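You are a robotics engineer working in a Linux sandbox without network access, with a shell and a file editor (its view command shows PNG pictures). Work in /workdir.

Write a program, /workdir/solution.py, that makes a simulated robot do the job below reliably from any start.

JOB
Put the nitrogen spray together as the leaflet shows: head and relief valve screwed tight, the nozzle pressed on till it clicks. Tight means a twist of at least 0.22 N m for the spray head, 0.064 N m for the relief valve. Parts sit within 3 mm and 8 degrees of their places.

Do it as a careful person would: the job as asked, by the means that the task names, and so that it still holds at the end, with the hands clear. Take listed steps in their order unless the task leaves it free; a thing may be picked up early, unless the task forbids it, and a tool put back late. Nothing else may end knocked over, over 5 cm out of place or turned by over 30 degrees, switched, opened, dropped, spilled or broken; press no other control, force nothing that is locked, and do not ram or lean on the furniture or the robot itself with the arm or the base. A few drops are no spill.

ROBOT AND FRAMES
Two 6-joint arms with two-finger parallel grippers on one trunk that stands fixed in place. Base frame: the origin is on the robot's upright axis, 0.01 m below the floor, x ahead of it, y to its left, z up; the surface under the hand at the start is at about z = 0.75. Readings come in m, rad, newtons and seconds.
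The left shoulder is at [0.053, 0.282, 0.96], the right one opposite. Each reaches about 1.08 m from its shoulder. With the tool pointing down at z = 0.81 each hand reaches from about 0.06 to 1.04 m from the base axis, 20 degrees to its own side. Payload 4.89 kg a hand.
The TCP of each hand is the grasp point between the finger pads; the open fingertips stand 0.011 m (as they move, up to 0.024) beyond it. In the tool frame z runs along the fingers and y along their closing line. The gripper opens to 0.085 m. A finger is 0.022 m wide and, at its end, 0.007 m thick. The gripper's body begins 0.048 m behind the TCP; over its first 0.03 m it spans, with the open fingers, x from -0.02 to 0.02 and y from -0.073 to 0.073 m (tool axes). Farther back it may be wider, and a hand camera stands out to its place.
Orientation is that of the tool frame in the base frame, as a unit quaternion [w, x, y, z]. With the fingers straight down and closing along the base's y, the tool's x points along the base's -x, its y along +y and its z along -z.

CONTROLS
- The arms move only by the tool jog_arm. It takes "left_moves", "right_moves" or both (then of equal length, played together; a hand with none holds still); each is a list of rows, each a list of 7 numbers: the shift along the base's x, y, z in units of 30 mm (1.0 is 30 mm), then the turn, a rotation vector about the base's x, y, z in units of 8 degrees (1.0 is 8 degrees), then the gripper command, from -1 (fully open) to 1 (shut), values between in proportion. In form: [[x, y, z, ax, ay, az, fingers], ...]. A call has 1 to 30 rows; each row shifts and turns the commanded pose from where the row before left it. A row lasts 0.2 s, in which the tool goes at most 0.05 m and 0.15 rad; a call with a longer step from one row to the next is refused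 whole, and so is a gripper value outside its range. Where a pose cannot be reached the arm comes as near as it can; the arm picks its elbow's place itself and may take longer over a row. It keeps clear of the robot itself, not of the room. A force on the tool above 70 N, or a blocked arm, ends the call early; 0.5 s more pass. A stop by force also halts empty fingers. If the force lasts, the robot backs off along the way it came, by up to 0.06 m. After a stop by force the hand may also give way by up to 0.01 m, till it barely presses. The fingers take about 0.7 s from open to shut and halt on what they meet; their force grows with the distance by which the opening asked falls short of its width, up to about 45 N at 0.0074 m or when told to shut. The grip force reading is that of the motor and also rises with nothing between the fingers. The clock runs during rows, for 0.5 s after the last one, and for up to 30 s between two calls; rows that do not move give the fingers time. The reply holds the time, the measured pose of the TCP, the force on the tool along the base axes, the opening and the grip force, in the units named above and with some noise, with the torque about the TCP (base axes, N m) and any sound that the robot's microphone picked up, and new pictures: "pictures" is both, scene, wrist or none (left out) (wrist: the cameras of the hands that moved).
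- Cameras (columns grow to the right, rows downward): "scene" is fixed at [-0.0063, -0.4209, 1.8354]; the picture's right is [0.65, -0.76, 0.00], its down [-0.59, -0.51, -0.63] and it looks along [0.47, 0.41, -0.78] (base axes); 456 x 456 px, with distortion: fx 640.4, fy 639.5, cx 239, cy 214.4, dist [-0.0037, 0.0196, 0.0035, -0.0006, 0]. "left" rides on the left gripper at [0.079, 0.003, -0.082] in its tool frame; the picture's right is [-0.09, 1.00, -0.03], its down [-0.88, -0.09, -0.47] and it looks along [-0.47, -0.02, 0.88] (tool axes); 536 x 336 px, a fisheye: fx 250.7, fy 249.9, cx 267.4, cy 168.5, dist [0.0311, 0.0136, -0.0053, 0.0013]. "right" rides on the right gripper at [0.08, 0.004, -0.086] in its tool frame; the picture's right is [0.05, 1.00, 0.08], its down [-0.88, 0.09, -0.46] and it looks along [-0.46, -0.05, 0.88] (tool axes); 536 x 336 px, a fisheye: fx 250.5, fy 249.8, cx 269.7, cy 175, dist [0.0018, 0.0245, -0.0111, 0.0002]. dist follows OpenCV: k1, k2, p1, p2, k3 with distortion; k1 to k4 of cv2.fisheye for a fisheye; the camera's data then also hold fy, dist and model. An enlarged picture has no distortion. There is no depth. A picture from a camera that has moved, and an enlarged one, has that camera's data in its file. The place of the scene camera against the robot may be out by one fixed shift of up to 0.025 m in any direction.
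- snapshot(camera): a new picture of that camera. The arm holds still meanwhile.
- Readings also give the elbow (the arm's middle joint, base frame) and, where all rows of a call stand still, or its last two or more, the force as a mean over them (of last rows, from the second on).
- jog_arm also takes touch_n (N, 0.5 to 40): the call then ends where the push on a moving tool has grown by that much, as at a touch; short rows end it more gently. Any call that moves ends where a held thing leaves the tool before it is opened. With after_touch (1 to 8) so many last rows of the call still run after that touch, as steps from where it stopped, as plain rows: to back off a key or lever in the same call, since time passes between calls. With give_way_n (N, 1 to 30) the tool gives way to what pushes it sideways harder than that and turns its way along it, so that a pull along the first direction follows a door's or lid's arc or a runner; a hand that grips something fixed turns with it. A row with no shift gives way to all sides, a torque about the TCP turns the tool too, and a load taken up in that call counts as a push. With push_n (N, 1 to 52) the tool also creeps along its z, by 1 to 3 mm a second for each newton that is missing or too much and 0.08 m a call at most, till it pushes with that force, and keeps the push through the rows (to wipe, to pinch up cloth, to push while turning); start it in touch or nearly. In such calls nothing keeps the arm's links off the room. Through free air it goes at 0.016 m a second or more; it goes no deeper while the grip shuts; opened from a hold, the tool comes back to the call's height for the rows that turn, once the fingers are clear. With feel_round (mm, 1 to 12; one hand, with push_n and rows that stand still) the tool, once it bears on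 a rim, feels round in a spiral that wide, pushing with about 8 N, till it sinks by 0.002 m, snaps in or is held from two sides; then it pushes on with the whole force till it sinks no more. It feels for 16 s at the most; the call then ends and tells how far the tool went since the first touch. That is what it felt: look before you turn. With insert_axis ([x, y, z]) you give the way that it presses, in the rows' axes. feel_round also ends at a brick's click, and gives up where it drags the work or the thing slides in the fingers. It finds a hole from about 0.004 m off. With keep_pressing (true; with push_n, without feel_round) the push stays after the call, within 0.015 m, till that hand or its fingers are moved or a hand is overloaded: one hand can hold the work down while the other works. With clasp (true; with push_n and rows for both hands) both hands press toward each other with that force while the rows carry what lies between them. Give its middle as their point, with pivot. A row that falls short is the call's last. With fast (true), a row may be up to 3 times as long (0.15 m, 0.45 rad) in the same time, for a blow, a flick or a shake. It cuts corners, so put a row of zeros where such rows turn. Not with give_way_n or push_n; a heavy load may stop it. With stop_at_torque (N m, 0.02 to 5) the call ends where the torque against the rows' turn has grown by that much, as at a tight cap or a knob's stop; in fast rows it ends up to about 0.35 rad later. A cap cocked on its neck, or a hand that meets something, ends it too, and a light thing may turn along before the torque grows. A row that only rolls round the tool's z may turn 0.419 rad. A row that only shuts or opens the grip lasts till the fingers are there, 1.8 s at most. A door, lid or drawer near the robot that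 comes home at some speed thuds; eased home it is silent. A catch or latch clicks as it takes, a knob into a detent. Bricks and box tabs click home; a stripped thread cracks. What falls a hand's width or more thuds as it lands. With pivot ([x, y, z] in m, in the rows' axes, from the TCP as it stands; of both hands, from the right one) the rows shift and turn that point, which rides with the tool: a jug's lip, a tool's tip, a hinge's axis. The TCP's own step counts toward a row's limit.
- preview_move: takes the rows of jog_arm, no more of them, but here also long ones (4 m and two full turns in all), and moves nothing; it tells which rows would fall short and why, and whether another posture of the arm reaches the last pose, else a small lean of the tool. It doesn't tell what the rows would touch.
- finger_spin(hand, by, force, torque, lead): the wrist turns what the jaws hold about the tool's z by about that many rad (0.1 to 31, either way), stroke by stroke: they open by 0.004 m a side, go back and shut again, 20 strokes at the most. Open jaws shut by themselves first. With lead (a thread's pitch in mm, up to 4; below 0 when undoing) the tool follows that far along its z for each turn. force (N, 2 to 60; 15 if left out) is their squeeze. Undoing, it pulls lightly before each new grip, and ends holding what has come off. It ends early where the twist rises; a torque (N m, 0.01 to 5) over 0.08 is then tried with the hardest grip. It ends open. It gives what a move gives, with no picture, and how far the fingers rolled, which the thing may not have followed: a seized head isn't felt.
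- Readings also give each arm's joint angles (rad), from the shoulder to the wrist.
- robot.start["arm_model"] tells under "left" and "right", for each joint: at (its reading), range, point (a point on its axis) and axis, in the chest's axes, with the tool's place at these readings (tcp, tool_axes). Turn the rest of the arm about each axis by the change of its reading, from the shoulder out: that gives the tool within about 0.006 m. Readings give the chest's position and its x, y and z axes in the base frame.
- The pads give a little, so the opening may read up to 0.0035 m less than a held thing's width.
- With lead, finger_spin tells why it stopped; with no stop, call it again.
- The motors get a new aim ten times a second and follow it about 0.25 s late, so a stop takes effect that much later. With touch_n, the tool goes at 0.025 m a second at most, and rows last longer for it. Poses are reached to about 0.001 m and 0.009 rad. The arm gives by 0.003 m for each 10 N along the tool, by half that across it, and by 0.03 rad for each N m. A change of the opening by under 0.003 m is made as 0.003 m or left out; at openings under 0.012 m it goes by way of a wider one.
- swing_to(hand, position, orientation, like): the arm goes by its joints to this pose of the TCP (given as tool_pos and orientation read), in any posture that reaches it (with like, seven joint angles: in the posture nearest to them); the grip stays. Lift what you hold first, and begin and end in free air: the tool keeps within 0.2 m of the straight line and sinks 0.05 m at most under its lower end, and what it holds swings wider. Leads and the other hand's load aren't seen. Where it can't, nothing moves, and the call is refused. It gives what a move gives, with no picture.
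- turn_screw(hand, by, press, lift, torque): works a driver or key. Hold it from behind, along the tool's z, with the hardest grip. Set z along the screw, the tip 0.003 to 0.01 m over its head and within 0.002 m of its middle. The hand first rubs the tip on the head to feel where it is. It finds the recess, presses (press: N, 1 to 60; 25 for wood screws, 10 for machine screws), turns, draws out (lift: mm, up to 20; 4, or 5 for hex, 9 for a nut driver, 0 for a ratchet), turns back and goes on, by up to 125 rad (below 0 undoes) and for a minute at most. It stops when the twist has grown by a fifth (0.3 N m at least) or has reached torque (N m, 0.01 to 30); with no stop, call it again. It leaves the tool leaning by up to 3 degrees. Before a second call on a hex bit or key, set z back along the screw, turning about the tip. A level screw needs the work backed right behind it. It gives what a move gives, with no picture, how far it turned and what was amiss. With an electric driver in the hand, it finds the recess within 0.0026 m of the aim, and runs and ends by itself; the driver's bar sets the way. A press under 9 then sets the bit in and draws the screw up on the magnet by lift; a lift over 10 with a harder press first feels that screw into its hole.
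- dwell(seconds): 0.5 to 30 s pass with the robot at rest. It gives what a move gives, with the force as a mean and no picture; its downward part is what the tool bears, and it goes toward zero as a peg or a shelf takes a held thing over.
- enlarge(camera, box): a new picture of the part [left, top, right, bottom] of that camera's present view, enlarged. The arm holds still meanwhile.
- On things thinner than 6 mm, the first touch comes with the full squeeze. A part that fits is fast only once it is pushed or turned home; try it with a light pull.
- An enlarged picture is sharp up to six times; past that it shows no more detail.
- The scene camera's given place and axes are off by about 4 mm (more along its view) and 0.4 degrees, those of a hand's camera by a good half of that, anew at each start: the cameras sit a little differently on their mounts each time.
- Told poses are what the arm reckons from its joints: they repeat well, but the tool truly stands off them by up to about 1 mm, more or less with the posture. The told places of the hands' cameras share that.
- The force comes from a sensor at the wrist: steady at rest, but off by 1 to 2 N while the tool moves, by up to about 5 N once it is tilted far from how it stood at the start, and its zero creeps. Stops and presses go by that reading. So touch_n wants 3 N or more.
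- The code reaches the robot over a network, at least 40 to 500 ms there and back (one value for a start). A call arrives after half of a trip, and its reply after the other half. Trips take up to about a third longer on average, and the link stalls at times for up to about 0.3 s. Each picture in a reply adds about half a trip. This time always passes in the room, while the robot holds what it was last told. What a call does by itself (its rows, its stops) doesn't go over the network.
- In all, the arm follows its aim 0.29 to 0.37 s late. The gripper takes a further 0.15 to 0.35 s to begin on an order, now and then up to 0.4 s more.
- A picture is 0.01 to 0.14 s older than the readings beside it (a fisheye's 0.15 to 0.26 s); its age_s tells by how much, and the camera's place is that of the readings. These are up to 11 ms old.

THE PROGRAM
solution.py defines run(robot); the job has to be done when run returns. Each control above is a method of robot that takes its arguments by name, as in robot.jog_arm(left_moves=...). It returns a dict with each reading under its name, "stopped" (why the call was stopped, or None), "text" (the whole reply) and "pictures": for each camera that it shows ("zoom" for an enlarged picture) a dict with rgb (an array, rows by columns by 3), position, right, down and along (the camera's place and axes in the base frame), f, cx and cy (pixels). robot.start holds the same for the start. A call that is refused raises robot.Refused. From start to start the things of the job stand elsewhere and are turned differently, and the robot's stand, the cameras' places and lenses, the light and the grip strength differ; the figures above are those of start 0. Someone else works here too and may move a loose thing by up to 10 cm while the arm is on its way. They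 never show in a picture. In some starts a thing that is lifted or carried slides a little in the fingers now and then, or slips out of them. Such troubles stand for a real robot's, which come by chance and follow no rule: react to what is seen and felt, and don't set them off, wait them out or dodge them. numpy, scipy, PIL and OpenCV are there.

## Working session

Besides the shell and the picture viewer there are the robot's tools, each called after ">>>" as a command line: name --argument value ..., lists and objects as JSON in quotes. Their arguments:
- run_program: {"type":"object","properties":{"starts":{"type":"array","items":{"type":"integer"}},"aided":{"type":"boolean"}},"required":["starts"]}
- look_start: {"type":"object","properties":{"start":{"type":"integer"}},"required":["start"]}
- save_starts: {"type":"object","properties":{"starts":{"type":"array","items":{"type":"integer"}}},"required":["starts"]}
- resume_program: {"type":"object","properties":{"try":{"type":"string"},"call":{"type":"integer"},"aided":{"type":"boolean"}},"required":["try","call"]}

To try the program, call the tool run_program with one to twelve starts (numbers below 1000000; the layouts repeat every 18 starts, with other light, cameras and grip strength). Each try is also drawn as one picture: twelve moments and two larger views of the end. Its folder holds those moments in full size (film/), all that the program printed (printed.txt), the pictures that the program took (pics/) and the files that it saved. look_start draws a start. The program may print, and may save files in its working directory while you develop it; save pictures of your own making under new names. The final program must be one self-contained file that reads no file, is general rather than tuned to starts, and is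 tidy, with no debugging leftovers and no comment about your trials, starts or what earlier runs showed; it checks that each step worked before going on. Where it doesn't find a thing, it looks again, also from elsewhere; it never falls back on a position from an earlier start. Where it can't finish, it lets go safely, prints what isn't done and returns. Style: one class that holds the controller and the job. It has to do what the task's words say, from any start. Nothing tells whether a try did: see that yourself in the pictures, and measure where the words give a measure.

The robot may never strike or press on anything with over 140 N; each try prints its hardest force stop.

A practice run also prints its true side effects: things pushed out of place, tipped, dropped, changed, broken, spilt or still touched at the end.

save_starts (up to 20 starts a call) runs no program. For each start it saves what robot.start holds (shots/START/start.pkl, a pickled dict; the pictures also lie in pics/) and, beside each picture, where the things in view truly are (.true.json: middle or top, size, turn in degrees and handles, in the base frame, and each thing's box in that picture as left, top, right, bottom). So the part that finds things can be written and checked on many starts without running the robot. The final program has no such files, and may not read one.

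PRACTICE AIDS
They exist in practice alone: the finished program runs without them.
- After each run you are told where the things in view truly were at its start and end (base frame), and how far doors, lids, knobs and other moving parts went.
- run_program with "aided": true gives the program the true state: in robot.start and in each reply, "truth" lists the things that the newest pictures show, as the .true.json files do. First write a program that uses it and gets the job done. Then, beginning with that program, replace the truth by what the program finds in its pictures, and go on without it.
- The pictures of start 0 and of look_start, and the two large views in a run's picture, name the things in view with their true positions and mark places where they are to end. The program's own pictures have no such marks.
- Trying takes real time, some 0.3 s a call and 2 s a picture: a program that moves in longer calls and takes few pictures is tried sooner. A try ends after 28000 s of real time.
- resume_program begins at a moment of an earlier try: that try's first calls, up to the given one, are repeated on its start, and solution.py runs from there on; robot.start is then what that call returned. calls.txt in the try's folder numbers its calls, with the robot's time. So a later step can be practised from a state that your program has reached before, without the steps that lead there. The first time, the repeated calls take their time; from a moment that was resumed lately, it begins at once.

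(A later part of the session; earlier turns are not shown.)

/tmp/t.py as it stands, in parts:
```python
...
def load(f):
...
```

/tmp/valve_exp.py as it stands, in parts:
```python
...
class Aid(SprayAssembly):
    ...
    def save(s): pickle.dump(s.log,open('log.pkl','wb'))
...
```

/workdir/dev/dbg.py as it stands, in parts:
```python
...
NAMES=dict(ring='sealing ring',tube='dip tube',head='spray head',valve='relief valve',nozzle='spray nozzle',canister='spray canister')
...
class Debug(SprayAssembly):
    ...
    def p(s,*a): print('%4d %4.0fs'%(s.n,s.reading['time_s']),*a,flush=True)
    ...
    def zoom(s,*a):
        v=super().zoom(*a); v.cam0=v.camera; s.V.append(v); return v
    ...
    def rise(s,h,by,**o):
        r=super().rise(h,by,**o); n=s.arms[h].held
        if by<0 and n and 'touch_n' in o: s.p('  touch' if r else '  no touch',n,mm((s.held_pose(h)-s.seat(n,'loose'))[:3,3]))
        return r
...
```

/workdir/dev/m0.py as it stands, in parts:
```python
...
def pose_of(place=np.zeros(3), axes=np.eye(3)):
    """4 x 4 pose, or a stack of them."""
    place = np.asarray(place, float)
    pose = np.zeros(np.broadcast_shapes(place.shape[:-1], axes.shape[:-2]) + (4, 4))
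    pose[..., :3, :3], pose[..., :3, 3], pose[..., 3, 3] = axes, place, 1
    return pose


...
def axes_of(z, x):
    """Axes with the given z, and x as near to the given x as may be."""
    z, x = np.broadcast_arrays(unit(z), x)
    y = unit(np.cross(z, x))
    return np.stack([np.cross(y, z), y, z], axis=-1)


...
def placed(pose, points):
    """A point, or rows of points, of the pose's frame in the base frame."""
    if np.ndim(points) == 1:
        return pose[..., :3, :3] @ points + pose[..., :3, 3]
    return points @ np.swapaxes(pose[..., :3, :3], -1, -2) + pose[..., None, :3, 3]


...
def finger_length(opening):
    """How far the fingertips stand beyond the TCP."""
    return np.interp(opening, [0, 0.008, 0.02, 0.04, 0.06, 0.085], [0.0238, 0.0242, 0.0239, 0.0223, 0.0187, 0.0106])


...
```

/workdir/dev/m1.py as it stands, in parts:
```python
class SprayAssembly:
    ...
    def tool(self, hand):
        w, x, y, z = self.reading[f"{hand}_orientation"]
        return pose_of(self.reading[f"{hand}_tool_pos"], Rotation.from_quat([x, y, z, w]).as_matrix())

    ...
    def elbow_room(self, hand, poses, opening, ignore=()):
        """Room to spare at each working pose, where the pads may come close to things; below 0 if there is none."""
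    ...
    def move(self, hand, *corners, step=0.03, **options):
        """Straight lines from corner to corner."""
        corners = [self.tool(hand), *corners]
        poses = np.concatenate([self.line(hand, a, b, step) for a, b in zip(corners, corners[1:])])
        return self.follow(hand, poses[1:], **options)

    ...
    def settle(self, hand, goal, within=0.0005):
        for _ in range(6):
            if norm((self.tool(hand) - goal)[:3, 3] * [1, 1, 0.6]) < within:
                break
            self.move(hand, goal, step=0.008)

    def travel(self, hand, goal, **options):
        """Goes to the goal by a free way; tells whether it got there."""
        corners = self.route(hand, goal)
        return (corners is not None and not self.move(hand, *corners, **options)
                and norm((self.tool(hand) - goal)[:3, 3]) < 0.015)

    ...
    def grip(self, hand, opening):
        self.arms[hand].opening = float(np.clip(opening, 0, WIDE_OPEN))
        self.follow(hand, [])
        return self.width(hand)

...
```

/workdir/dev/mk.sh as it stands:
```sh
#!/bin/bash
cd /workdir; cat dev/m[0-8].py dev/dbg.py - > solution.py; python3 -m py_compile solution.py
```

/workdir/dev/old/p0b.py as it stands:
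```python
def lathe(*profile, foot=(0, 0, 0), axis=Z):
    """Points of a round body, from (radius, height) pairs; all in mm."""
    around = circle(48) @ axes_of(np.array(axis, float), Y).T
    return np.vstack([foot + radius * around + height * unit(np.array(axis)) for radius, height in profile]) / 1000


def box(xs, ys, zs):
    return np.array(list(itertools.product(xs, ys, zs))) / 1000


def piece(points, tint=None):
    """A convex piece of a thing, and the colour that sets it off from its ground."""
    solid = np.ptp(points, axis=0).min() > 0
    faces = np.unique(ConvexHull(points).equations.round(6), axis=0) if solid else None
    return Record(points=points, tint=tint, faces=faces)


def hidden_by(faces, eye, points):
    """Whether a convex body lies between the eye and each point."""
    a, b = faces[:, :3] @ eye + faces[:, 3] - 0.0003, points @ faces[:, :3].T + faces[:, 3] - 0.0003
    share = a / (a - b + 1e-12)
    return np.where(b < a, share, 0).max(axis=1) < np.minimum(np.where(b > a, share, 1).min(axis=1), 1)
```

```bash
cd /workdir && head -40 runs/022_start0/printed.txt | cut -c1-220; echo ....; head -22 runs/022_start2/printed.txt | cut -c1-220; ls runs/022_start0 | head -40; cat dev/tile.py
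```

```text
  18   32s overview 6 01_overview
  30   63s cal right [0.6104 0.0278 0.8785 0.9872] [0.4 -0.2 1.5] [-2.0 1.2 -3.5]
  42  104s cal left [0.6098 0.0282 0.8774 0.9931] [-0.2 0.2 0.4] [-0.9 -1.6 -1.0]
  49  122s 02_inspect_head True m 0.82 alt 0.66 at [ 0.716 -0.145  0.759] ax [-0.01  0.    1.  ] err [0.5 -0.3 1.5] tilt 0
  55  134s 03_inspect_nozzle True m 0.79 alt 0.00 at [ 0.529 -0.151  0.765] ax [-0.19 -0.98 -0.01] err [-0.0 0.5 -0.7] tilt 90
  61  145s 04_inspect_valve True m 0.85 alt 0.60 at [ 0.569 -0.076  0.768] ax [-0.61 -0.79 -0.05] err [0.2 -0.2 1.2] tilt 92
  68  165s 05_inspect_tube True m 0.93 alt 0.60 at [0.787 0.047 0.755] ax [-0.89 -0.41  0.18] err [-0.1 -0.5 -0.2] tilt 80
  74  175s 06_inspect_ring True m 0.97 alt 0.00 at [0.614 0.172 0.766] ax [-0.01 -0.01  1.  ] err [0.6 0.1 0.1] tilt 0
  82  189s 07_pick_ring True left tilt 90 cam -0.0 open 74 m 0.92 moved [-0.2 0.4 0.0] w 0.0511 0.1
  87  199s 08_aim_ring ring can [0.61, 1.0, 1.0] [0.1 0.4] part [0.05, 0.06] [-0.2 -0.0 -0.0] 0.0deg
  91  217s   touch ring [31.2 -103.0 -103.3]
  93  220s put down ring [ 0.6415 -0.0747  0.7588]
 100  240s 09_inspect_ring False m 0.00 alt 0.00 at [ 0.641 -0.075  0.759] ax [0. 0. 1.] err [27.5 -246.7 -6.7] tilt 0
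 114  271s overview 6 10_overview
 121  286s 11_inspect_ring True m 0.97 alt 0.00 at [0.614 0.172 0.766] ax [-0.01  0.    1.  ] err [-0.0 0.5 0.1] tilt 0
 128  298s 12_pick_ring True left tilt 90 cam -0.0 open 74 m 0.94 moved [0.1 -0.3 0.0] w 0.0511 0.1
 133  308s 13_aim_ring ring can [1.0, 1.0, 1.0] [-0.3 -0.4] part [0.0, 0.0] [0.1 0.3 -0.0] 0.0deg
 136  323s   touch ring [32.2 -102.6 -103.5]
 138  326s put down ring [ 0.6421 -0.0746  0.7586]
 145  345s 14_inspect_ring False m 0.00 alt 0.00 at [ 0.642 -0.075  0.759] ax [-0.  0.  1.] err [28.1 -246.6 -6.9] tilt 0
 159  376s overview 6 15_overview
 166  392s 16_inspect_ring True m 0.92 alt 0.00 at [0.614 0.172 0.766] ax [-0.02  0.    1.  ] err [0.0 0.1 0.1] tilt 0
 173  404s 17_pick_ring True left tilt 90 cam -0.0 open 74 m 0.98 moved [0.1 -0.1 0.0] w 0.0511 0.1
 178  414s 18_aim_ring ring can [0.95, 0.99, 1.0] [-0.2 0.3] part [0.0, 0.0] [-0.1 -0.1 0.0] 0.0deg
 181  429s   touch ring [31.8 -103.2 -103.5]
 183  432s put down ring [ 0.6415 -0.0749  0.7586]
 190  451s 19_inspect_ring False m 0.00 alt 0.00 at [ 0.641 -0.075  0.759] ax [-0. -0.  1.] err [27.4 -247.9 -6.9] tilt 0
 204  481s overview 6 20_overview
 211  497s 21_inspect_ring True m 0.97 alt 0.00 at [0.614 0.173 0.766] ax [-0.01  0.    1.  ] err [0.1 -0.2 0.1] tilt 0
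 218  510s 22_pick_ring True left tilt 90 cam -0.0 open 74 m 0.98 moved [0.1 -0.3 0.0] w 0.0511 0.0
 223  520s 23_aim_ring ring can [0.98, 1.0, 1.0] [0.1 0.1] part [0.0, 0.07] [-0.1 -0.1 -0.1] 0.0deg
 226  532s   touch ring [31.8 -102.8 -103.4]
 228  535s put down ring [ 0.6416 -0.0745  0.7587]
 235  555s 24_inspect_ring False m 0.00 alt 0.00 at [ 0.642 -0.074  0.759] ax [-0. -0.  1.] err [27.6 -246.5 -6.8] tilt 0
 249  586s overview 6 25_overview
 256  601s 26_inspect_ring True m 0.98 alt 0.00 at [0.613 0.172 0.766] ax [-0.01 -0.    1.  ] err [-0.8 0.5 0.1] tilt 0
 263  614s 27_pick_ring True left tilt 90 cam -0.0 open 74 m 0.97 moved [0.1 -0.1 0.0] w 0.0511 0.0
 268  624s 28_aim_ring ring can [0.94, 1.0, 1.0] [-0.0 -0.4] part [0.0, 0.0] [-0.0 -0.1 0.0] 0.2deg
 271  640s   touch ring [32.1 -102.8 -103.2]
 273  643s put down ring [ 0.6419 -0.0748  0.7589]
....
  18   33s overview 6 01_overview
  29   67s cal right [0.7398 0.0834 0.8673 0.9295] [-0.2 0.4 0.3] [0.3 -1.5 4.3]
  41  109s cal left [0.7398 0.0831 0.867  0.9338] [-0.2 0.1 0.0] [-1.3 -2.7 1.9]
  47  121s 02_inspect_head True m 0.80 alt 0.62 at [0.632 0.167 0.754] ax [-0.  0.  1.] err [0.0 0.1 0.6] tilt 0
  53  135s 03_inspect_nozzle True m 0.80 alt 0.00 at [0.871 0.189 0.753] ax [-0.86  0.5  -0.03] err [0.5 -0.9 -0.8] tilt 90
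  59  147s 04_inspect_valve True m 0.78 alt 0.58 at [0.786 0.367 0.755] ax [-0.3  -0.95 -0.05] err [0.3 -0.7 -0.3] tilt 92
  66  166s 05_inspect_tube True m 0.92 alt 0.51 at [ 0.639 -0.093  0.756] ax [-0.88  0.47  0.04] err [0.3 0.8 -0.3] tilt 88
  72  178s 06_inspect_ring True m 0.95 alt 0.00 at [ 0.76  -0.053  0.762] ax [-0.01 -0.    1.  ] err [-0.1 0.1 0.2] tilt 0
  79  190s 07_pick_ring True right tilt 90 cam -0.0 open 71 m 0.99 moved [-0.1 -0.2 0.0] w 0.0483 0.1
  84  202s 08_aim_ring ring can [0.89, 0.99, 1.0] [-0.1 -0.1] part [0.0, 0.0] [0.2 -0.1 0.0] 0.0deg
  87  216s   touch ring [-95.6 -24.3 -97.1]
  89  219s put down ring [0.6441 0.0589 0.7552]
  96  239s 09_inspect_ring False m 0.00 alt 0.00 at [0.644 0.059 0.755] ax [-0.  0.  1.] err [-115.9 111.9 -6.4] tilt 0
 109  264s overview 6 10_overview
 115  277s 11_inspect_ring True m 0.97 alt 0.00 at [ 0.76  -0.053  0.761] ax [-0.01 -0.    1.  ] err [-0.5 -0.1 -0.3] tilt 0
 122  290s 12_pick_ring True right tilt 90 cam -0.0 open 71 m 0.96 moved [-0.0 0.1 0.0] w 0.0481 0.1
 127  301s 13_aim_ring ring can [0.96, 0.99, 1.0] [-0.1 0.2] part [0.0, 0.0] [0.0 0.0 0.1] 0.0deg
 130  315s   touch ring [-95.9 -24.1 -97.1]
 132  318s put down ring [0.6437 0.0592 0.7552]
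 139  338s 14_inspect_ring False m 0.00 alt 0.00 at [0.644 0.059 0.755] ax [ 0. -0.  1.] err [-116.2 112.2 -6.4] tilt 0
 153  369s overview 6 15_overview
 159  381s 16_inspect_ring True m 0.97 alt 0.00 at [ 0.76  -0.053  0.762] ax [ 0.   -0.01  1.  ] err [-0.2 0.4 -0.1] tilt 0
01_overview.jpg
01_overview.pkl
02_inspect_head.jpg
02_inspect_head.pkl
03_inspect_nozzle.jpg
03_inspect_nozzle.pkl
04_inspect_valve.jpg
04_inspect_valve.pkl
05_inspect_tube.jpg
05_inspect_tube.pkl
06_inspect_ring.jpg
06_inspect_ring.pkl
07_pick_ring.jpg
07_pick_ring.pkl
08_aim_ring.jpg
08_aim_ring.pkl
09_inspect_ring.jpg
09_inspect_ring.pkl
10_overview.jpg
10_overview.pkl
11_inspect_ring.jpg
11_inspect_ring.pkl
12_pick_ring.jpg
12_pick_ring.pkl
13_aim_ring.jpg
13_aim_ring.pkl
14_inspect_ring.jpg
14_inspect_ring.pkl
15_overview.jpg
15_overview.pkl
16_inspect_ring.jpg
16_inspect_ring.pkl
17_pick_ring.jpg
17_pick_ring.pkl
18_aim_ring.jpg
18_aim_ring.pkl
19_inspect_ring.jpg
19_inspect_ring.pkl
20_overview.jpg
20_overview.pkl
import sys
from PIL import Image, ImageDraw
import os
out=sys.argv[1]; n=int(sys.argv[2]); fs=sys.argv[3:]
ims=[Image.open(f).convert('RGB') for f in fs]
sc=float(os.environ.get('SC',1))
ims=[i.resize((int(i.width*sc),int(i.height*sc)),Image.LANCZOS) for i in ims]
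w=max(i.width for i in ims);h=max(i.height for i in ims)
M=Image.new('RGB',(w*n,h*((len(ims)+n-1)//n)))
for k,i in enumerate(ims):
    M.paste(i,(k%n*w,k//n*h)); ImageDraw.Draw(M).text((k%n*w+3,k//n*h+2),fs[k].replace('runs/','').replace('pics/','').replace('.png',''),fill=(255,255,0))
M.save(out)
```

```bash
cd /workdir && cat dev/old/e4.py; cat dev/o.sh; cat dev/off.py; head -30 runs/022_start0/calls.txt | cut -c1-200; df -h /workdir | tail -1; nproc
```

```text
def run(robot):
    s=Aid(robot,1); s.cal(1); h='left'; k=s.scale
    try:
        s.grip(h,.085); s.arms[h].aim=s.tool(h); s.move(h,shifted(s.tool(h),.06*Z)); s.park('right')
        H=pickle.load(open('/workdir/dev/H.pkl','rb'))
        p=pose_of([0.5062,0.0345,0.7416],axes_of(np.array([ 0.9863 ,0.1649,-0.0094]),Z))
        g=s.sidehold(p,0,1,.0075,.0,.017); s.take(h,g,.035); G=inv(p)@g
        p=pose_of([.66,.21,.7416+.008],axes_of(unit(np.array([-.5,1,0])),Z)); s.travel(h,shifted(p@G,.03*Z)); s.move(h,p@G,step=.005); s.grip(h,.085); s.move(h,shifted(p@G,.05*Z))
        p=s.find(h,'valve',p[:3,3],2)
        g=s.sidehold(p,55,1,.0078,.002,.017)
        s.take(h,g,.035); G=inv(p)@g
        s.move(h,shifted(g,.1*Z),rest=4)
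        stud=placed(H,k*np.array([[-.018,0,.0543]]))[0]
        goal=s.best(h,G,spun(pose_of(stud+.005*Z),np.arange(24)*pi/12),('head',))
        s.travel(h,shifted(goal,.03*Z))
        for off in (.003,.002,.0012,0):
            gg=shifted(goal,off*X); s.move(h,gg,rest=3,step=.01); s.settle(h,gg)
            s.move(h,shifted(s.arms[h].aim,-.02*Z),step=.001,touch_n=3); d=(s.tool(h)@inv(G))[:3,3]-stud; print(off,'depth',d); s.zoom(h,stud,.07); s.tr('valve','head')
        s.grip(h,.03); s.move(h,shifted(s.tool(h),.05*Z))
        s.grip(h,.085); s.solids['valve']=[(stud,stud+.02*Z,.01)]
        p=s.find(h,'valve',stud,2); s.grip(h,.03)
        g=pose_of(p[:3,3]+(.002+finger_length(.017))*Z,axes_of(-Z,circle(24))); g=g[abs(s.posture(h,g)[1][:,6]*np.sign(s.arms[h].offset)+2.6).argmin()]
        assert s.travel(h,shifted(g,.04*Z)); s.move(h,g,step=.01); s.settle(h,g,3)
        for j in range(9):
            s.grip(h,0); z=s.tool(h)[2,3]
            st=s.move(h,spun(s.arms[h].aim,radians(150)),spun(s.arms[h].aim,radians(300)),step=.03,rest=3,push_n=8,stop_at_torque=.05); s.st(h,'%.1f'%((s.tool(h)[2,3]-z)*1000))
            if st: break
            g[2,3]=s.tool(h)[2,3]
            s.grip(h,.03); s.follow(h,[s.arms[h].aim],rest=3); s.arms[h].aim=s.tool(h); s.move(h,g,rest=2); s.zoom(h,p[:3,3],.1); s.tr('valve','canister')
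        for i in range(8):
            st=s.move(h,spun(s.arms[h].aim,radians(2)),step=.003,rest=4,push_n=8); s.st(h)
            if s.reading['left_wrist_torque'][2]>.12: break
        s.grip(h,.03); s.zoom(h,p[:3,3],.1); s.tr('valve','canister')
    finally: s.save()
#!/bin/bash
cd /workdir; cat dev/p0.py dev/p0b.py dev/p0c.py dev/p1.py dev/p2*.py $(ls dev/p3*.py 2>/dev/null) dev/off.py - > /tmp/t.py; python3 /tmp/t.py
import pickle,glob,time,sys
np.set_printoptions(precision=4, suppress=True, linewidth=170)
def load(f):
    st=int(f.split('start')[1].split('/')[0])
    d=pickle.load(open(f'/workdir/shots/{st%18}/start.pkl','rb')); s=SprayAssembly(Record(start=d)); s.st=st
    s.L=[e for e in pickle.load(open(f,'rb')) if 'dist' not in e['pic'] and e['hand']!='scene']; s.T=s.L[-1]['T']
    for h in HANDS:
        px=np.vstack([e['pic']['rgb'][::6,::6].reshape(-1,3) for e in s.L if e['hand']==h and e['tag']=='survey']).astype(float)
        px=px[(px.sum(1)>np.median(px.sum(1)))&(px.max(1)<250)]
        s.arms[h].white=np.median(px/px.mean(1,keepdims=True),axis=0); s.arms[h].correction=np.eye(4)
    s.scale=.96
    return s
def views(s,tag,hand=None):
    out=[]
    for e in s.L:
        if e['tag']==tag and hand in (None,e['hand']):
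            h=e['hand']; T=e['tool'][h]; s.reading[h+'_tool_pos']=T[:3,3]; s.reading[h+'_orientation']=Rotation.from_matrix(T[:3,:3]).as_quat(scalar_first=True); s.reading[h+'_gripper_width']=e['width'][h]
            out.append(s.view_of(h,e['pic']))
    return out
def draw(s,v,name,pose,size=536,crop=True,txt=''):
    k=2; im=cv2.resize(np.clip(v.rgb*110/np.median(v.rgb),0,255).astype(np.uint8),None,fx=k,fy=k)
    r=s.edges(v,name,pose,0); px=(s.project(v,placed(pose,r[:,:3]))+.5)*k-.5; e=s.misfit(v,pose,r)
    for p,ok,x in zip(px,r[:,6],e): cv2.circle(im,tuple((p*8).astype(int)),12,(0,255,0) if ok and abs(x)<1.5 else (255,0,255),-1,cv2.LINE_AA,3)
    if crop and len(px):
        c=(px.min(0)+px.max(0))/2; a=int(min(np.ptp(px,axis=0).max()/2+25,len(im)/2)); c=np.clip(c,a,len(im)-a).astype(int); im=im[c[1]-a:c[1]+a,c[0]-a:c[0]+a]
    im=cv2.resize(im,(size,size),interpolation=cv2.INTER_AREA); cv2.putText(im,txt,(3,12),0,.45,(255,255,0)); return im
def tile(ims,n,f='a'):
    ims=list(ims)
    while len(ims)%n: ims.append(ims[0]*0)
    cv2.imwrite(f'/workdir/view/{f}.png',np.vstack([np.hstack(ims[i:i+n]) for i in range(0,len(ims),n)])[...,::-1])
FILES=sorted(glob.glob('/workdir/runs/007*/log.pkl'))
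CAL=pickle.load(open('/workdir/dev/cal.pkl','rb'))
def loadc(f):
    s=load(f); c=CAL[s.st]; s.scale=c['scale']; s.board=c['board']; s.floor=s.board[2,3]=s.T['spray canister']['foot_top_z'][0]; s.leaflet=c['leaflet']
    for h in HANDS: s.arms[h].correction=c[h]
    return s
NAMES=dict(ring='sealing ring',tube='dip tube',head='spray head',valve='relief valve',nozzle='spray nozzle')
def crop(s,v,c,size,px=260):
    u=s.project(v,c); a=size/2*v.f/norm(c-v.camera[:3,3]); k=px/2/a
    M=np.array([[k,0,px/2-k*u[0]],[0,k,px/2-k*u[1]]])
    return cv2.warpAffine(np.clip(v.rgb*120/np.median(v.rgb),0,255).astype(np.uint8),M,(px,px),flags=cv2.INTER_CUBIC)
1 1.5 s jog_arm
2 3.1 s jog_arm
3 3.2 s enlarge
4 3.4 s enlarge
5 6.9 s jog_arm
6 11.0 s jog_arm
7 11.2 s enlarge
8 14.1 s jog_arm
9 14.2 s enlarge
10 17.0 s jog_arm
11 17.2 s enlarge
12 21.0 s jog_arm
13 25.8 s jog_arm
14 25.9 s enlarge
15 28.8 s jog_arm
16 28.9 s enlarge
17 31.8 s jog_arm
18 31.9 s enlarge
19 36.4 s jog_arm
20 36.6 s enlarge
21 40.6 s jog_arm
22 44.6 s jog_arm
23 44.8 s enlarge
24 49.6 s jog_arm
25 49.7 s enlarge
26 53.8 s jog_arm
27 57.8 s jog_arm
28 57.9 s enlarge
29 63.1 s jog_arm
30 63.3 s enlarge
/dev/vda        252G  2.6G   79G   4% /
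2
```

```bash
cd /workdir && python3 dev/tile.py view/a.png 1 runs/022_start0/0[2-6]_inspect*.jpg && SC=1 python3 -c "
from PIL import Image
i=Image.open('/workdir/view/a.png'); print(i.size); i.resize((900,1500)).save('/workdir/view/a.png')"
```

```text
(1200, 2000)
```

View /workdir/view/a.png

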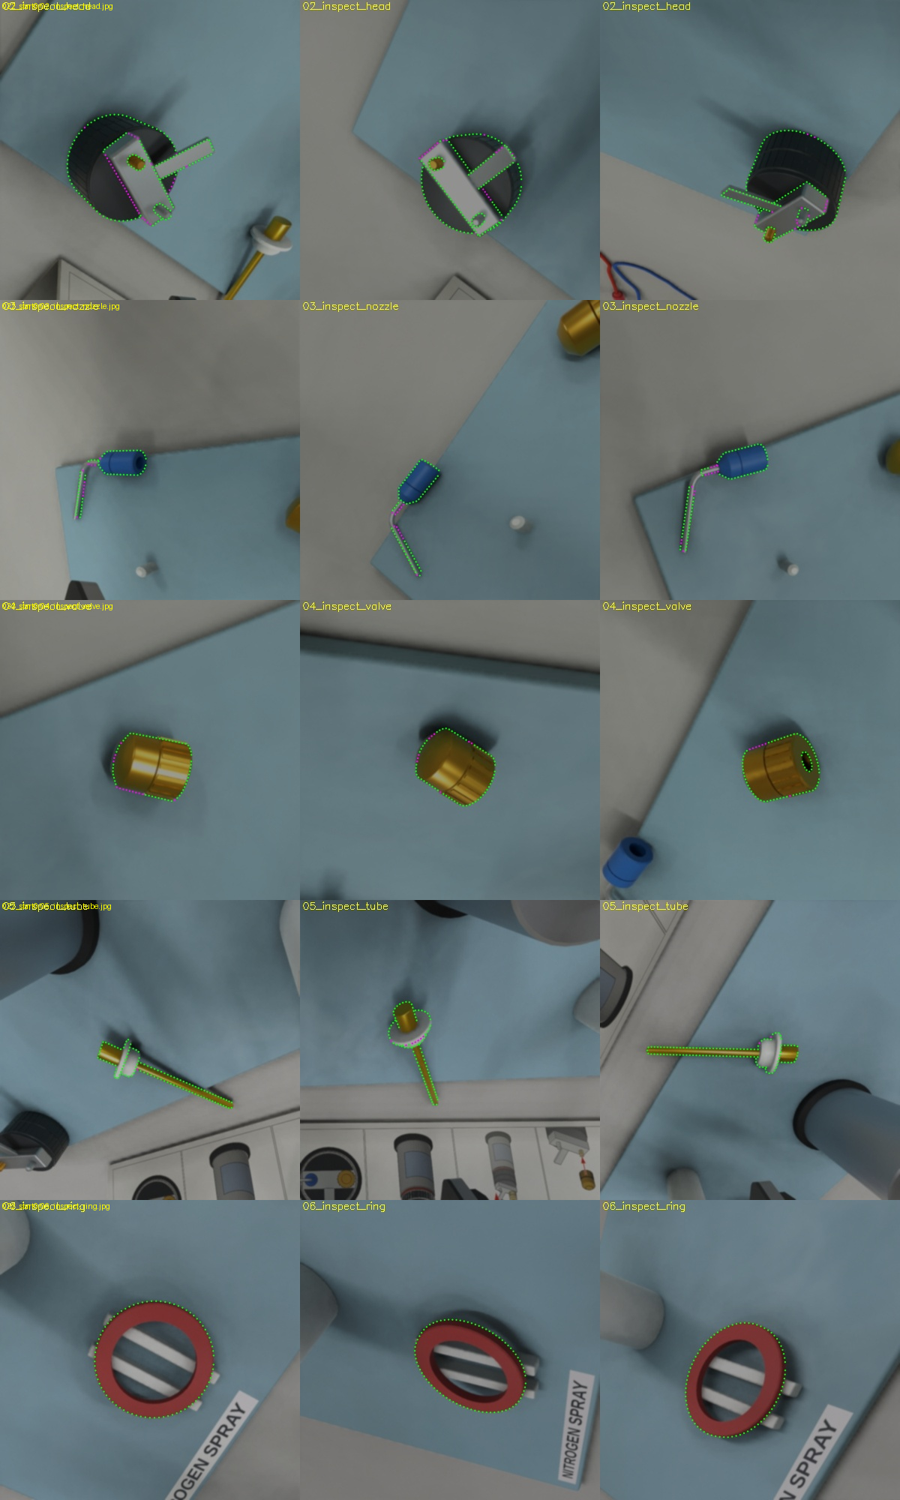

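```bash
cd /workdir && ls dev/old runs; grep -n -i "ring" dev/old/e*.py dev/old/aid.py | cut -c1-260 | head -20; grep -l -i ring runs/0*/printed.txt | head -30
```

```text
dev/old:
aid.py
base.py
e1.py
e2.py
e3.py
e4.py
mont.py
p0.py
p0b.py
p0c.py
p1.py
p2a.py
p2b.py
p2c.py
p2d.py
shapes.py
t1.py
t_rec.py
t_shape.py

runs:
002_start1
003_start1
004_start1
005_start1
006_start0
006_start14
006_start17
007_start1
007_start10
007_start11
007_start12
007_start14
007_start15
007_start17
007_start2
007_start3
007_start6
007_start8
007_start9
008_start1
009_start1
010_start1
011_start1
012_start1
013_start1
014_start1
015_start1
016_start1
017_start1
018_start1
019_start1
020_start1
021_start1
022_start0
022_start2
dev/old/e2.py:4:    ring=np.array(b.T['sealing ring']['centre'])
dev/old/e2.py:24:    b.move(h,ring+[0,0,.2],rz(rad(3))@DOWN); b.zoom(h,ring,.1); b.grip(h,.07)
dev/old/e2.py:25:    b.move(h,ring+[0,0,.015]); b.zoom(h,ring,.1)
dev/old/e2.py:27:        b.grip(h,w); b.zoom(h,ring,.1)
dev/old/e2.py:29:    b.move(h,ring+[0,0,.15]); b.zoom(h,b.pose(h)[0]-[0,0,.015],.1); print(b.T['sealing ring'])
dev/old/e2.py:33:    b.grip(h,.07); b.move(h,top+[0,0,.1]);b.zoom('right',top,.12); print(b.T['sealing ring'])
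dev/old/e3.py:3:    cy=s.c('sealing ring')[1]+(.14 if s.T.get('nitrogen spray leaflet',{'centre':[1]})['centre'][0]<.6 else -.14)
dev/old/e3.py:27:        for n,size in (('sealing ring',.09),('dip tube',.15),('spray head',.1),('relief valve',.07),('spray nozzle',.08)):
dev/old/aid.py:41:        N=dict(ring='sealing ring',tube='dip tube',head='spray head',valve='relief valve',nozzle='spray nozzle')
dev/old/aid.py:48:        elif n=='ring': p,sh=s.fit(n,pose_of(c-.0025*Z),V)
dev/old/aid.py:53:        r=s.reading; print(tag,'t',r['time_s'],s.tool(h)[:3,3],'yaw %.1f'%np.degrees(bearing(s.tool(h)[:3,0])),'err',(s.tool(h)-s.arms[h].aim)[:3,3]*1000,'F',r[h+'_contact_force'],'T',r[h+'_wrist_torque'],'w',r[h+'_gripper_width'],r[h+'_finge
runs/003_start1/printed.txt
runs/005_start1/printed.txt
runs/022_start0/printed.txt
runs/022_start2/printed.txt
```

```bash
cd /workdir && ls runs/022_start0/pics | head -80 | tr '\n' ' '; sed -n 74,90p runs/022_start0/calls.txt; ls runs/022_start0 | grep -v '^[0-9]'
```

```text
000_left.json 000_left.png 000_right.json 000_right.png 000_scene.json 000_scene.png 003_zoom.json 003_zoom.png 004_zoom.json 004_zoom.png 008_zoom.json 008_zoom.png 011_zoom.json 011_zoom.png 013_zoom.json 013_zoom.png 017_zoom.json 017_zoom.png 020_zoom.json 020_zoom.png 022_zoom.json 022_zoom.png 025_zoom.json 025_zoom.png 029_zoom.json 029_zoom.png 031_zoom.json 031_zoom.png 036_zoom.json 036_zoom.png 039_zoom.json 039_zoom.png 044_zoom.json 044_zoom.png 047_zoom.json 047_zoom.png 052_zoom.json 052_zoom.png 055_zoom.json 055_zoom.png 058_zoom.json 058_zoom.png 062_zoom.json 062_zoom.png 065_zoom.json 065_zoom.png 067_zoom.json 067_zoom.png 070_zoom.json 070_zoom.png 072_zoom.json 072_zoom.png 075_zoom.json 075_zoom.png 077_zoom.json 077_zoom.png 080_zoom.json 080_zoom.png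 082_zoom.json 082_zoom.png 086_zoom.json 086_zoom.png 089_zoom.json 089_zoom.png 091_zoom.json 091_zoom.png 094_zoom.json 094_zoom.png 096_zoom.json 096_zoom.png 098_zoom.json 098_zoom.png 102_zoom.json 102_zoom.png 112_zoom.json 112_zoom.png 113_zoom.json 113_zoom.png 125_zoom.json 125_zoom.png 74 175.1 s enlarge
75 177.1 s jog_arm
76 180.4 s jog_arm
77 180.6 s enlarge
78 182.0 s jog_arm
79 184.6 s jog_arm
80 185.7 s jog_arm
81 187.1 s jog_arm
82 189.2 s jog_arm
83 192.0 s jog_arm
84 194.0 s jog_arm
85 199.2 s jog_arm
86 199.4 s enlarge
87 199.6 s enlarge
88 204.3 s jog_arm
89 208.9 s jog_arm
90 213.1 s jog_arm
calls.txt
film
film.png
pics
printed.txt
solution.py
```

```bash
cd /workdir && sed -n 20,36p dev/old/e2.py; cut -c1-230 runs/005_start1/printed.txt | tail -32; cut -c1-200 runs/003_start1/printed.txt | tail -30;  python3 dev/tile.py view/a.png 3 runs/022_start0/pics/10[2-9]_zoom.png runs/022_start0/pics/11[2-3]_zoom.png
```

```text
    for n,sg in ((5,1),(10,-1),(20,1),(30,-1)):
        r=b.up(robot.jog_arm(left_moves=[[0,0,0,0,0,0,1]]*5+[[0,0,0,0,0,.2*sg,1]]*5,push_n=n)); b.st(h,f'push{n}'); print(r['stopped'], r['text'].split('time_s')[0])
    b.move(h,top-[0,0,.02]); b.grip(h,.085); b.up(robot.dwell(seconds=1)); b.st(h)
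    b.move(h,top+[0,0,.1])
    b.move(h,ring+[0,0,.2],rz(rad(3))@DOWN); b.zoom(h,ring,.1); b.grip(h,.07)
    b.move(h,ring+[0,0,.015]); b.zoom(h,ring,.1)
    for w in (.056,.052,.049,.046):
        b.grip(h,w); b.zoom(h,ring,.1)
    b.grip(h,.056); b.grip(h,.050)
    b.move(h,ring+[0,0,.15]); b.zoom(h,b.pose(h)[0]-[0,0,.015],.1); print(b.T['sealing ring'])
    c=np.array(b.T['spray canister']['centre']); top[:2]=c[:2]
    b.move(h,top+[0,0,.035],rz(1.57)@DOWN); b.zoom(h,top,.1);b.zoom('right',top,.12)
    b.move(h,top+[0,0,-.005],touch_n=4,step=.002); b.st(h); b.zoom(h,top,.1);b.zoom('right',top,.12)
    b.grip(h,.07); b.move(h,top+[0,0,.1]);b.zoom('right',top,.12); print(b.T['sealing ring'])
    b.save()
[0, -0.0005, 0] [ 0.1 -0.1  0.1]
[0, 0, 0.0005] [-0.3  0.4  0.8]
[0, 0, -0.0005] [ 0.4 -0.2 -0.8]
[0, 0, -0.0005] [0. 0. 0.]
[0, 0, 0] [0. 0. 0.]
[0, 0, 0] [0. 0. 0.]
grip 0.085 0.0852 0.1 [-0.6, -0.3, 0.4]
grip 0 0.054 40.2 [-0.1, 0.2, 0.2]
 t 68.6 [0.6239 0.0083 0.8351] F [0.0, 0.1, 0.0] T [-0.06, -0.01, 0.0] w 0.054 40.3
lifted t 71.3 [0.6242 0.007  0.8394] F [0.1, 0.1, -3.1] T [-0.03, 0.03, 0.0] w 0.054 40.5
push5 t 75.1 [0.6236 0.0067 0.8349] F [-0.7, 0.8, 4.9] T [0.05, 0.27, -0.04] w 0.054 39.7
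None 
push10 t 77.9 [0.6246 0.0061 0.8348] F [1.4, -1.0, 9.3] T [-0.02, 0.23, 0.08] w 0.054 39.5
None 
push20 t 80.7 [0.6252 0.0057 0.8326] F [-1.0, 0.5, 18.2] T [0.05, 0.15, -0.57] w 0.0536 39.0
None 
push30 t 83.5 [0.6251 0.0055 0.8188] F [-1.8, 0.0, 22.2] T [-0.03, 0.14, 0.6] w 0.054 41.5
None 
grip 0.085 0.0852 0.0 [0.1, 0.3, -0.4]
 t 87.9 [0.6227 0.0078 0.8244] F [0.0, 0.5, 0.0] T [-0.08, -0.01, -0.02] w 0.0852 0.0
grip 0.07 0.0704 0.0 [0.8, 0.9, -0.1]
grip 0.056 0.0564 0.0 [0.1, -0.1, 0.2]
grip 0.052 0.0524 0.0 [-0.1, -0.3, -0.1]
grip 0.049 0.0496 0.6 [0.0, -0.1, 0.1]
grip 0.046 0.0468 0.6 [-0.3, 0.1, 0.3]
grip 0.056 0.0564 0.0 [0.0, 0.0, 0.2]
grip 0.05 0.0508 0.1 [0.0, 0.0, 0.4]
{'name': 'sealing ring', 'centre': [0.61, 0.147, 0.885], 'size': [0.052, 0.052, 0.005], 'yaw': -96.0, 'tilt': 0, 'foot_top_z': [0.883, 0.888]}
STOP stopped in row 17 (left hand): the force on the tool changed by as much as was asked; the commanded pose now lies on the row's line, as far along as the tool got
 t 115.8 [0.6221 0.0069 0.861 ] F [-0.5, 0.7, 1.2] T [-0.1, -0.08, 0.0] w 0.0516 3.7
grip 0.07 0.07 0.1 [-0.3, 0.4, 0.1]
{'name': 'sealing ring', 'centre': [0.622, 0.007, 0.842], 'size': [0.052, 0.052, 0.005], 'yaw': -9.0, 'tilt': 0, 'foot_top_z': [0.84, 0.845]}
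4.55 times; it has an f, cx and cy of its own
{'position': array([0.0494, 0.4943, 1.3335]), 'right': array([-0.6028, -0.7979,  0.    ]), 'down': array([-0.3824,  0.2889, -0.8777]), 'along': array([ 0.7003, -0.5291, -0.4793]), 'f': 2911.7, 'cx': 9
dict_keys(['stopped', 'text', '4.55 times; it has an f, cx and cy of its own', 'truth', 'pictures'])
[{'name': 'sealing ring', 'centre': [0.61, 0.147, 0.751], 'size': [0.052, 0.052, 0.005], 'yaw': -96.0, 'tilt': 0, 'foot_top_z': [0.748, 0.753]}, {'name': 'dip tube', 'centre': [0.711, 0.182, 0.75], 's
```

View /workdir/view/a.png

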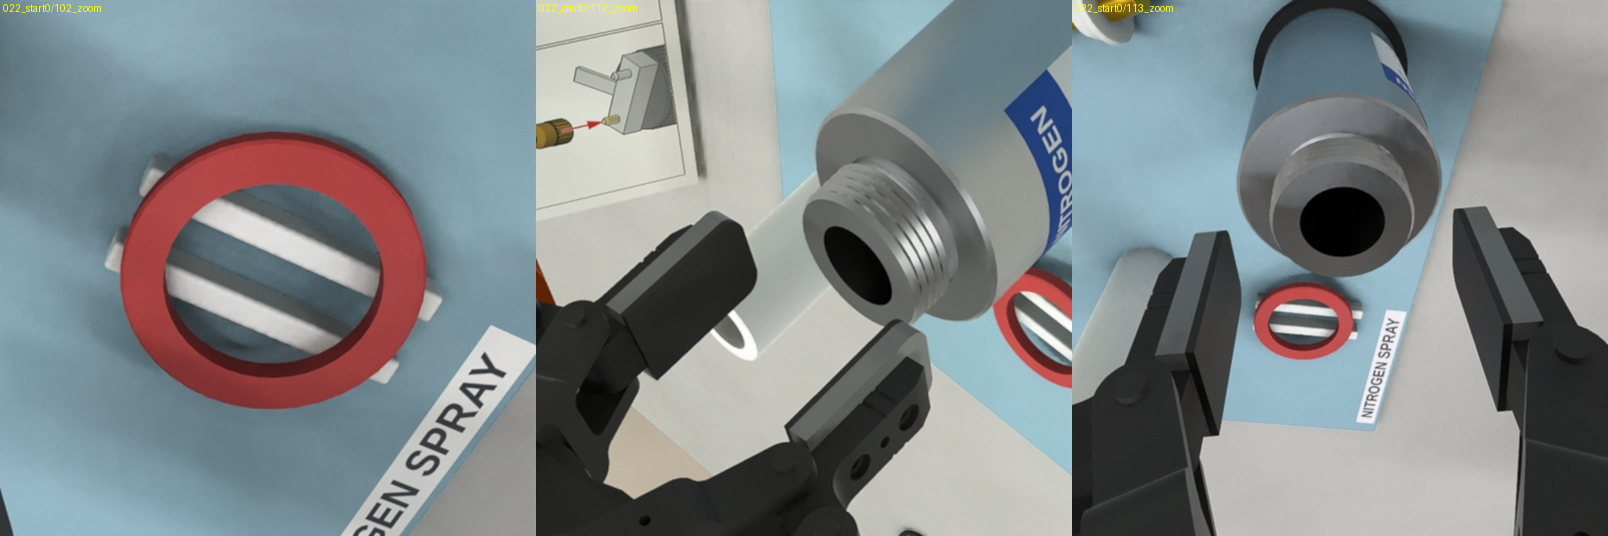

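```bash
cd /workdir && cat >> dev/dbg.py <<'E'

    def restore(s,f):
        d=pickle.load(open('/workdir/runs/'+f,'rb')); st=d.get('st',d)
        for k in 'arms scale poses leaflet solids shapes fitted'.split(): setattr(s,k,st[k])
        return d
    def tr(s,*ns):
        s.p('  TRUE',*['%s %s yaw %s tilt %s %s|'%(n,t['centre'],t['yaw'],t['tilt'],t['foot_top_z']) for n in ns for t in [s.T.get(NAMES[n])] if t])
def resumed(robot,f):
    st=int(f.split('start')[1].split('/')[0]); real=robot.start
    first=pickle.load(open('/workdir/shots/%d/start.pkl'%(st%18),'rb'))
    s=Debug(Record(start=first)); s.robot=robot; s.reading.update(real); s.T={}; return s,s.restore(f)
E
dev/mk.sh <<'E'

def run(robot):
    s,d=resumed(robot,'022_start0/07_pick_ring.pkl'); h='left'; R=s.poses['ring']; B=s.poses['board']
    print('ring in board',placed(inv(B),R[:3,3])/s.scale*1000, 'tool y vs board x',s.tool(h)[:3,1]@B[:3,0])
    ax=max((axes_of(-Z,k*B[:3,1]) for k in (1,-1)),key=lambda a:s.elbow_room(h,pose_of(R[:3,3]+.02*Z,a)[None],.07)[0])
    s.travel(h,pose_of(R[:3,3]+.06*Z,ax))
    for front,sq in ((-3,3),(0,3),(0,6),(1.5,6),(0,10),(-1.5,2)):
        w=.0545-sq/1000
        g=pose_of(R[:3,3]+(front/1000+finger_length(w))*Z,ax)
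        s.move(h,g,step=.008); s.settle(h,g); s.grip(h,w); s.st(h,'grip %s %s'%(front,sq)); s.zoom(h,R[:3,3],.1)
        s.rise(h,.015); s.zoom(h,R[:3,3],.1); s.tr('ring'); s.move(h,g,step=.005); s.grip(h,.07); s.rise(h,.01)
E
```

```text
(no output)
```

>>> resume_program --try "022_start0" --call 77 --aided true

```text
start 0: the program ran to its end; ended at 253 s after 56 calls; force stops 1, the hardest at 76 N; side effects: the hand isn't clear of cryo seal; picture: runs/023_start0/film.png
truly, at the start (base frame, m): sealing ring middle [0.613, 0.172, 0.768], turned -94.0 degrees; dip tube middle [0.736, 0.024, 0.765], turned -65.0 degrees; spray head middle [0.711, -0.143, 0.785], turned 67.0 degrees; relief valve middle [0.562, -0.084, 0.766], turned -128.0 degrees; spray nozzle middle [0.539, -0.177, 0.762], turned -11.0 degrees; spray canister middle [0.61, 0.028, 0.818], turned -95.0 degrees; nitrogen spray board middle [0.649, 0.025, 0.804], turned -95.0 degrees
truly, at the end (base frame, m): sealing ring middle [0.614, 0.173, 0.768], turned -93.0 degrees; dip tube middle [0.737, 0.023, 0.765], turned -65.0 degrees; spray head middle [0.711, -0.143, 0.785], turned 67.0 degrees; relief valve middle [0.561, -0.083, 0.766], turned 153.0 degrees; spray nozzle middle [0.539, -0.177, 0.762], turned -11.0 degrees; spray canister middle [0.61, 0.028, 0.818], turned -95.0 degrees; nitrogen spray board middle [0.65, 0.025, 0.804], turned -95.0 degrees; nitrogen spray leaflet middle [0.908, 0.057, 0.876], turned -97.0 degrees; red plug middle [0.535, -0.591, 0.756], turned 163.0 degrees; red plug middle [0.491, -0.588, 0.756], turned 154.0 degrees; blue lead middle [0.59, -0.515, 0.753]; blue plug middle [0.555, -0.633, 0.756], turned 8.0 degrees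; red lead middle [0.518, -0.483, 0.753]; blue plug middle [0.674, -0.594, 0.756], turned 82.0 degrees; black lead middle [0.679, 0.562, 0.753]; yellow lead middle [0.64, 0.584, 0.756]
.07, -0.01] w 0.0519 0.9
  19  207s TEXT ['stops so far: 1, the hardest at 76 N']
  20  207s   TRUE ring [0.613, 0.172, 0.768] yaw -94.0 tilt 0 [0.765, 0.77]|
  21  210s TEXT ['stops so far: 1, the hardest at 76 N']
  22  212s TEXT ['stops so far: 1, the hardest at 76 N']
  23  213s TEXT ['stops so far: 1, the hardest at 76 N']
  24  214s TEXT ['stops so far: 1, the hardest at 76 N']
  25  216s TEXT ['stops so far: 1, the hardest at 76 N']
  25  216s grip 0 6 [0.6136 0.1721 0.7869] yaw 175.0 F [-0.2, -0.3, 0.0] T [0.04, -0.03, 0.0] w 0.0495 1.1
  27  218s TEXT ['stops so far: 1, the hardest at 76 N']
  28  218s   TRUE ring [0.613, 0.172, 0.78] yaw -94.0 tilt 0 [0.777, 0.782]|
  29  220s TEXT ['stops so far: 1, the hardest at 76 N']
  30  222s TEXT ['stops so far: 1, the hardest at 76 N']
  31  223s TEXT ['stops so far: 1, the hardest at 76 N']
  32  224s TEXT ['stops so far: 1, the hardest at 76 N']
  33  226s TEXT ['stops so far: 1, the hardest at 76 N']
  33  226s grip 1.5 6 [0.6133 0.1719 0.7879] yaw 175.9 F [-0.8, -0.2, 0.3] T [0.04, -0.11, -0.01] w 0.0495 0.6
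  35  227s TEXT ['stops so far: 1, the hardest at 76 N']
  36  227s   TRUE ring [0.614, 0.172, 0.768] yaw -93.0 tilt 0 [0.765, 0.77]|
  37  229s TEXT ['stops so far: 1, the hardest at 76 N']
  38  231s TEXT ['stops so far: 1, the hardest at 76 N']
  39  232s TEXT ['stops so far: 1, the hardest at 76 N']
  40  234s TEXT ['stops so far: 1, the hardest at 76 N']
  41  235s TEXT ['stops so far: 1, the hardest at 76 N']
  42  237s TEXT ['stops so far: 1, the hardest at 76 N']
  42  237s grip 0 10 [0.6141 0.172  0.7869] yaw 175.4 F [-1.5, -0.3, 0.4] T [0.06, -0.17, -0.01] w 0.0425 2.0
  44  239s TEXT ['stops so far: 1, the hardest at 76 N']
  45  239s   TRUE ring [0.613, 0.171, 0.768] yaw -93.0 tilt 0 [0.765, 0.77]|
  46  241s TEXT ['stops so far: 1, the hardest at 76 N']
  47  242s TEXT ['stops so far: 1, the hardest at 76 N']
  48  244s TEXT ['stops so far: 1, the hardest at 76 N']
  49  245s TEXT ['stops so far: 1, the hardest at 76 N']
  50  246s TEXT ['stops so far: 1, the hardest at 76 N']
  50  246s grip -1.5 2 [0.6133 0.1723 0.7843] yaw 175.4 F [-0.9, -0.3, -0.2] T [0.04, -0.1, 0.0] w 0.053 0.8
  52  248s TEXT ['stops so far: 1, the hardest at 76 N']
  53  248s   TRUE ring [0.614, 0.173, 0.768] yaw -93.0 tilt 0 [0.765, 0.77]|
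  54  250s TEXT ['stops so far: 1, the hardest at 76 N']
  55  251s TEXT ['stops so far: 1, the hardest at 76 N']
  56  252s TEXT ['stops so far: 1, the hardest at 76 N']
```

```bash
cd /workdir && grep -v 'stops so far' runs/023_start0/printed.txt | head -20; head -8 runs/023_start0/printed.txt | cut -c1-300; ls runs/023_start0/pics | tail -30 | grep png; SC=0.6 python3 dev/tile.py view/a.png 4 $(ls runs/023_start0/pics/*zoom.png | tail -12)
```

```text
ring in board [-145.1959  -48.0576    7.5677] tool y vs board x 0.5300991661171863
   6  193s STOP stopped in row 2 (left hand): the force on the tool passed its limit at 76 N (the readings are from after the 
   9  197s grip -3 3 [0.6137 0.1719 0.7831] yaw 175.4 F [-0.8, 0.3, -0.5] T [-0.05, -0.09, -0.01] w 0.0519 1.0
  12  199s   TRUE ring [0.613, 0.172, 0.785] yaw -94.0 tilt 0 [0.782, 0.788]|
  17  206s grip 0 3 [0.6136 0.1717 0.7857] yaw 175.9 F [-0.6, -0.4, 0.1] T [0.07, -0.07, -0.01] w 0.0519 0.9
  20  207s   TRUE ring [0.613, 0.172, 0.768] yaw -94.0 tilt 0 [0.765, 0.77]|
  25  216s grip 0 6 [0.6136 0.1721 0.7869] yaw 175.0 F [-0.2, -0.3, 0.0] T [0.04, -0.03, 0.0] w 0.0495 1.1
  28  218s   TRUE ring [0.613, 0.172, 0.78] yaw -94.0 tilt 0 [0.777, 0.782]|
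  33  226s grip 1.5 6 [0.6133 0.1719 0.7879] yaw 175.9 F [-0.8, -0.2, 0.3] T [0.04, -0.11, -0.01] w 0.0495 0.6
  36  227s   TRUE ring [0.614, 0.172, 0.768] yaw -93.0 tilt 0 [0.765, 0.77]|
  42  237s grip 0 10 [0.6141 0.172  0.7869] yaw 175.4 F [-1.5, -0.3, 0.4] T [0.06, -0.17, -0.01] w 0.0425 2.0
  45  239s   TRUE ring [0.613, 0.171, 0.768] yaw -93.0 tilt 0 [0.765, 0.77]|
  50  246s grip -1.5 2 [0.6133 0.1723 0.7843] yaw 175.4 F [-0.9, -0.3, -0.2] T [0.04, -0.1, 0.0] w 0.053 0.8
  53  248s   TRUE ring [0.614, 0.173, 0.768] yaw -93.0 tilt 0 [0.765, 0.77]|
ring in board [-145.1959  -48.0576    7.5677] tool y vs board x 0.5300991661171863
   6  193s STOP stopped in row 2 (left hand): the force on the tool passed its limit at 76 N (the readings are from after the 
   6  193s TEXT ['stops so far: 1, the hardest at 76 N']
   7  195s TEXT ['stops so far: 1, the hardest at 76 N']
   8  196s TEXT ['stops so far: 1, the hardest at 76 N']
   9  197s TEXT ['stops so far: 1, the hardest at 76 N']
   9  197s grip -3 3 [0.6137 0.1719 0.7831] yaw 175.4 F [-0.8, 0.3, -0.5] T [-0.05, -0.09, -0.01] w 0.0519 1.0
  11  199s TEXT ['stops so far: 1, the hardest at 76 N']
103_zoom.png
114_zoom.png
116_zoom.png
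123_zoom.png
125_zoom.png
132_zoom.png
134_zoom.png
141_zoom.png
143_zoom.png
150_zoom.png
153_zoom.png
159_zoom.png
161_zoom.png
```

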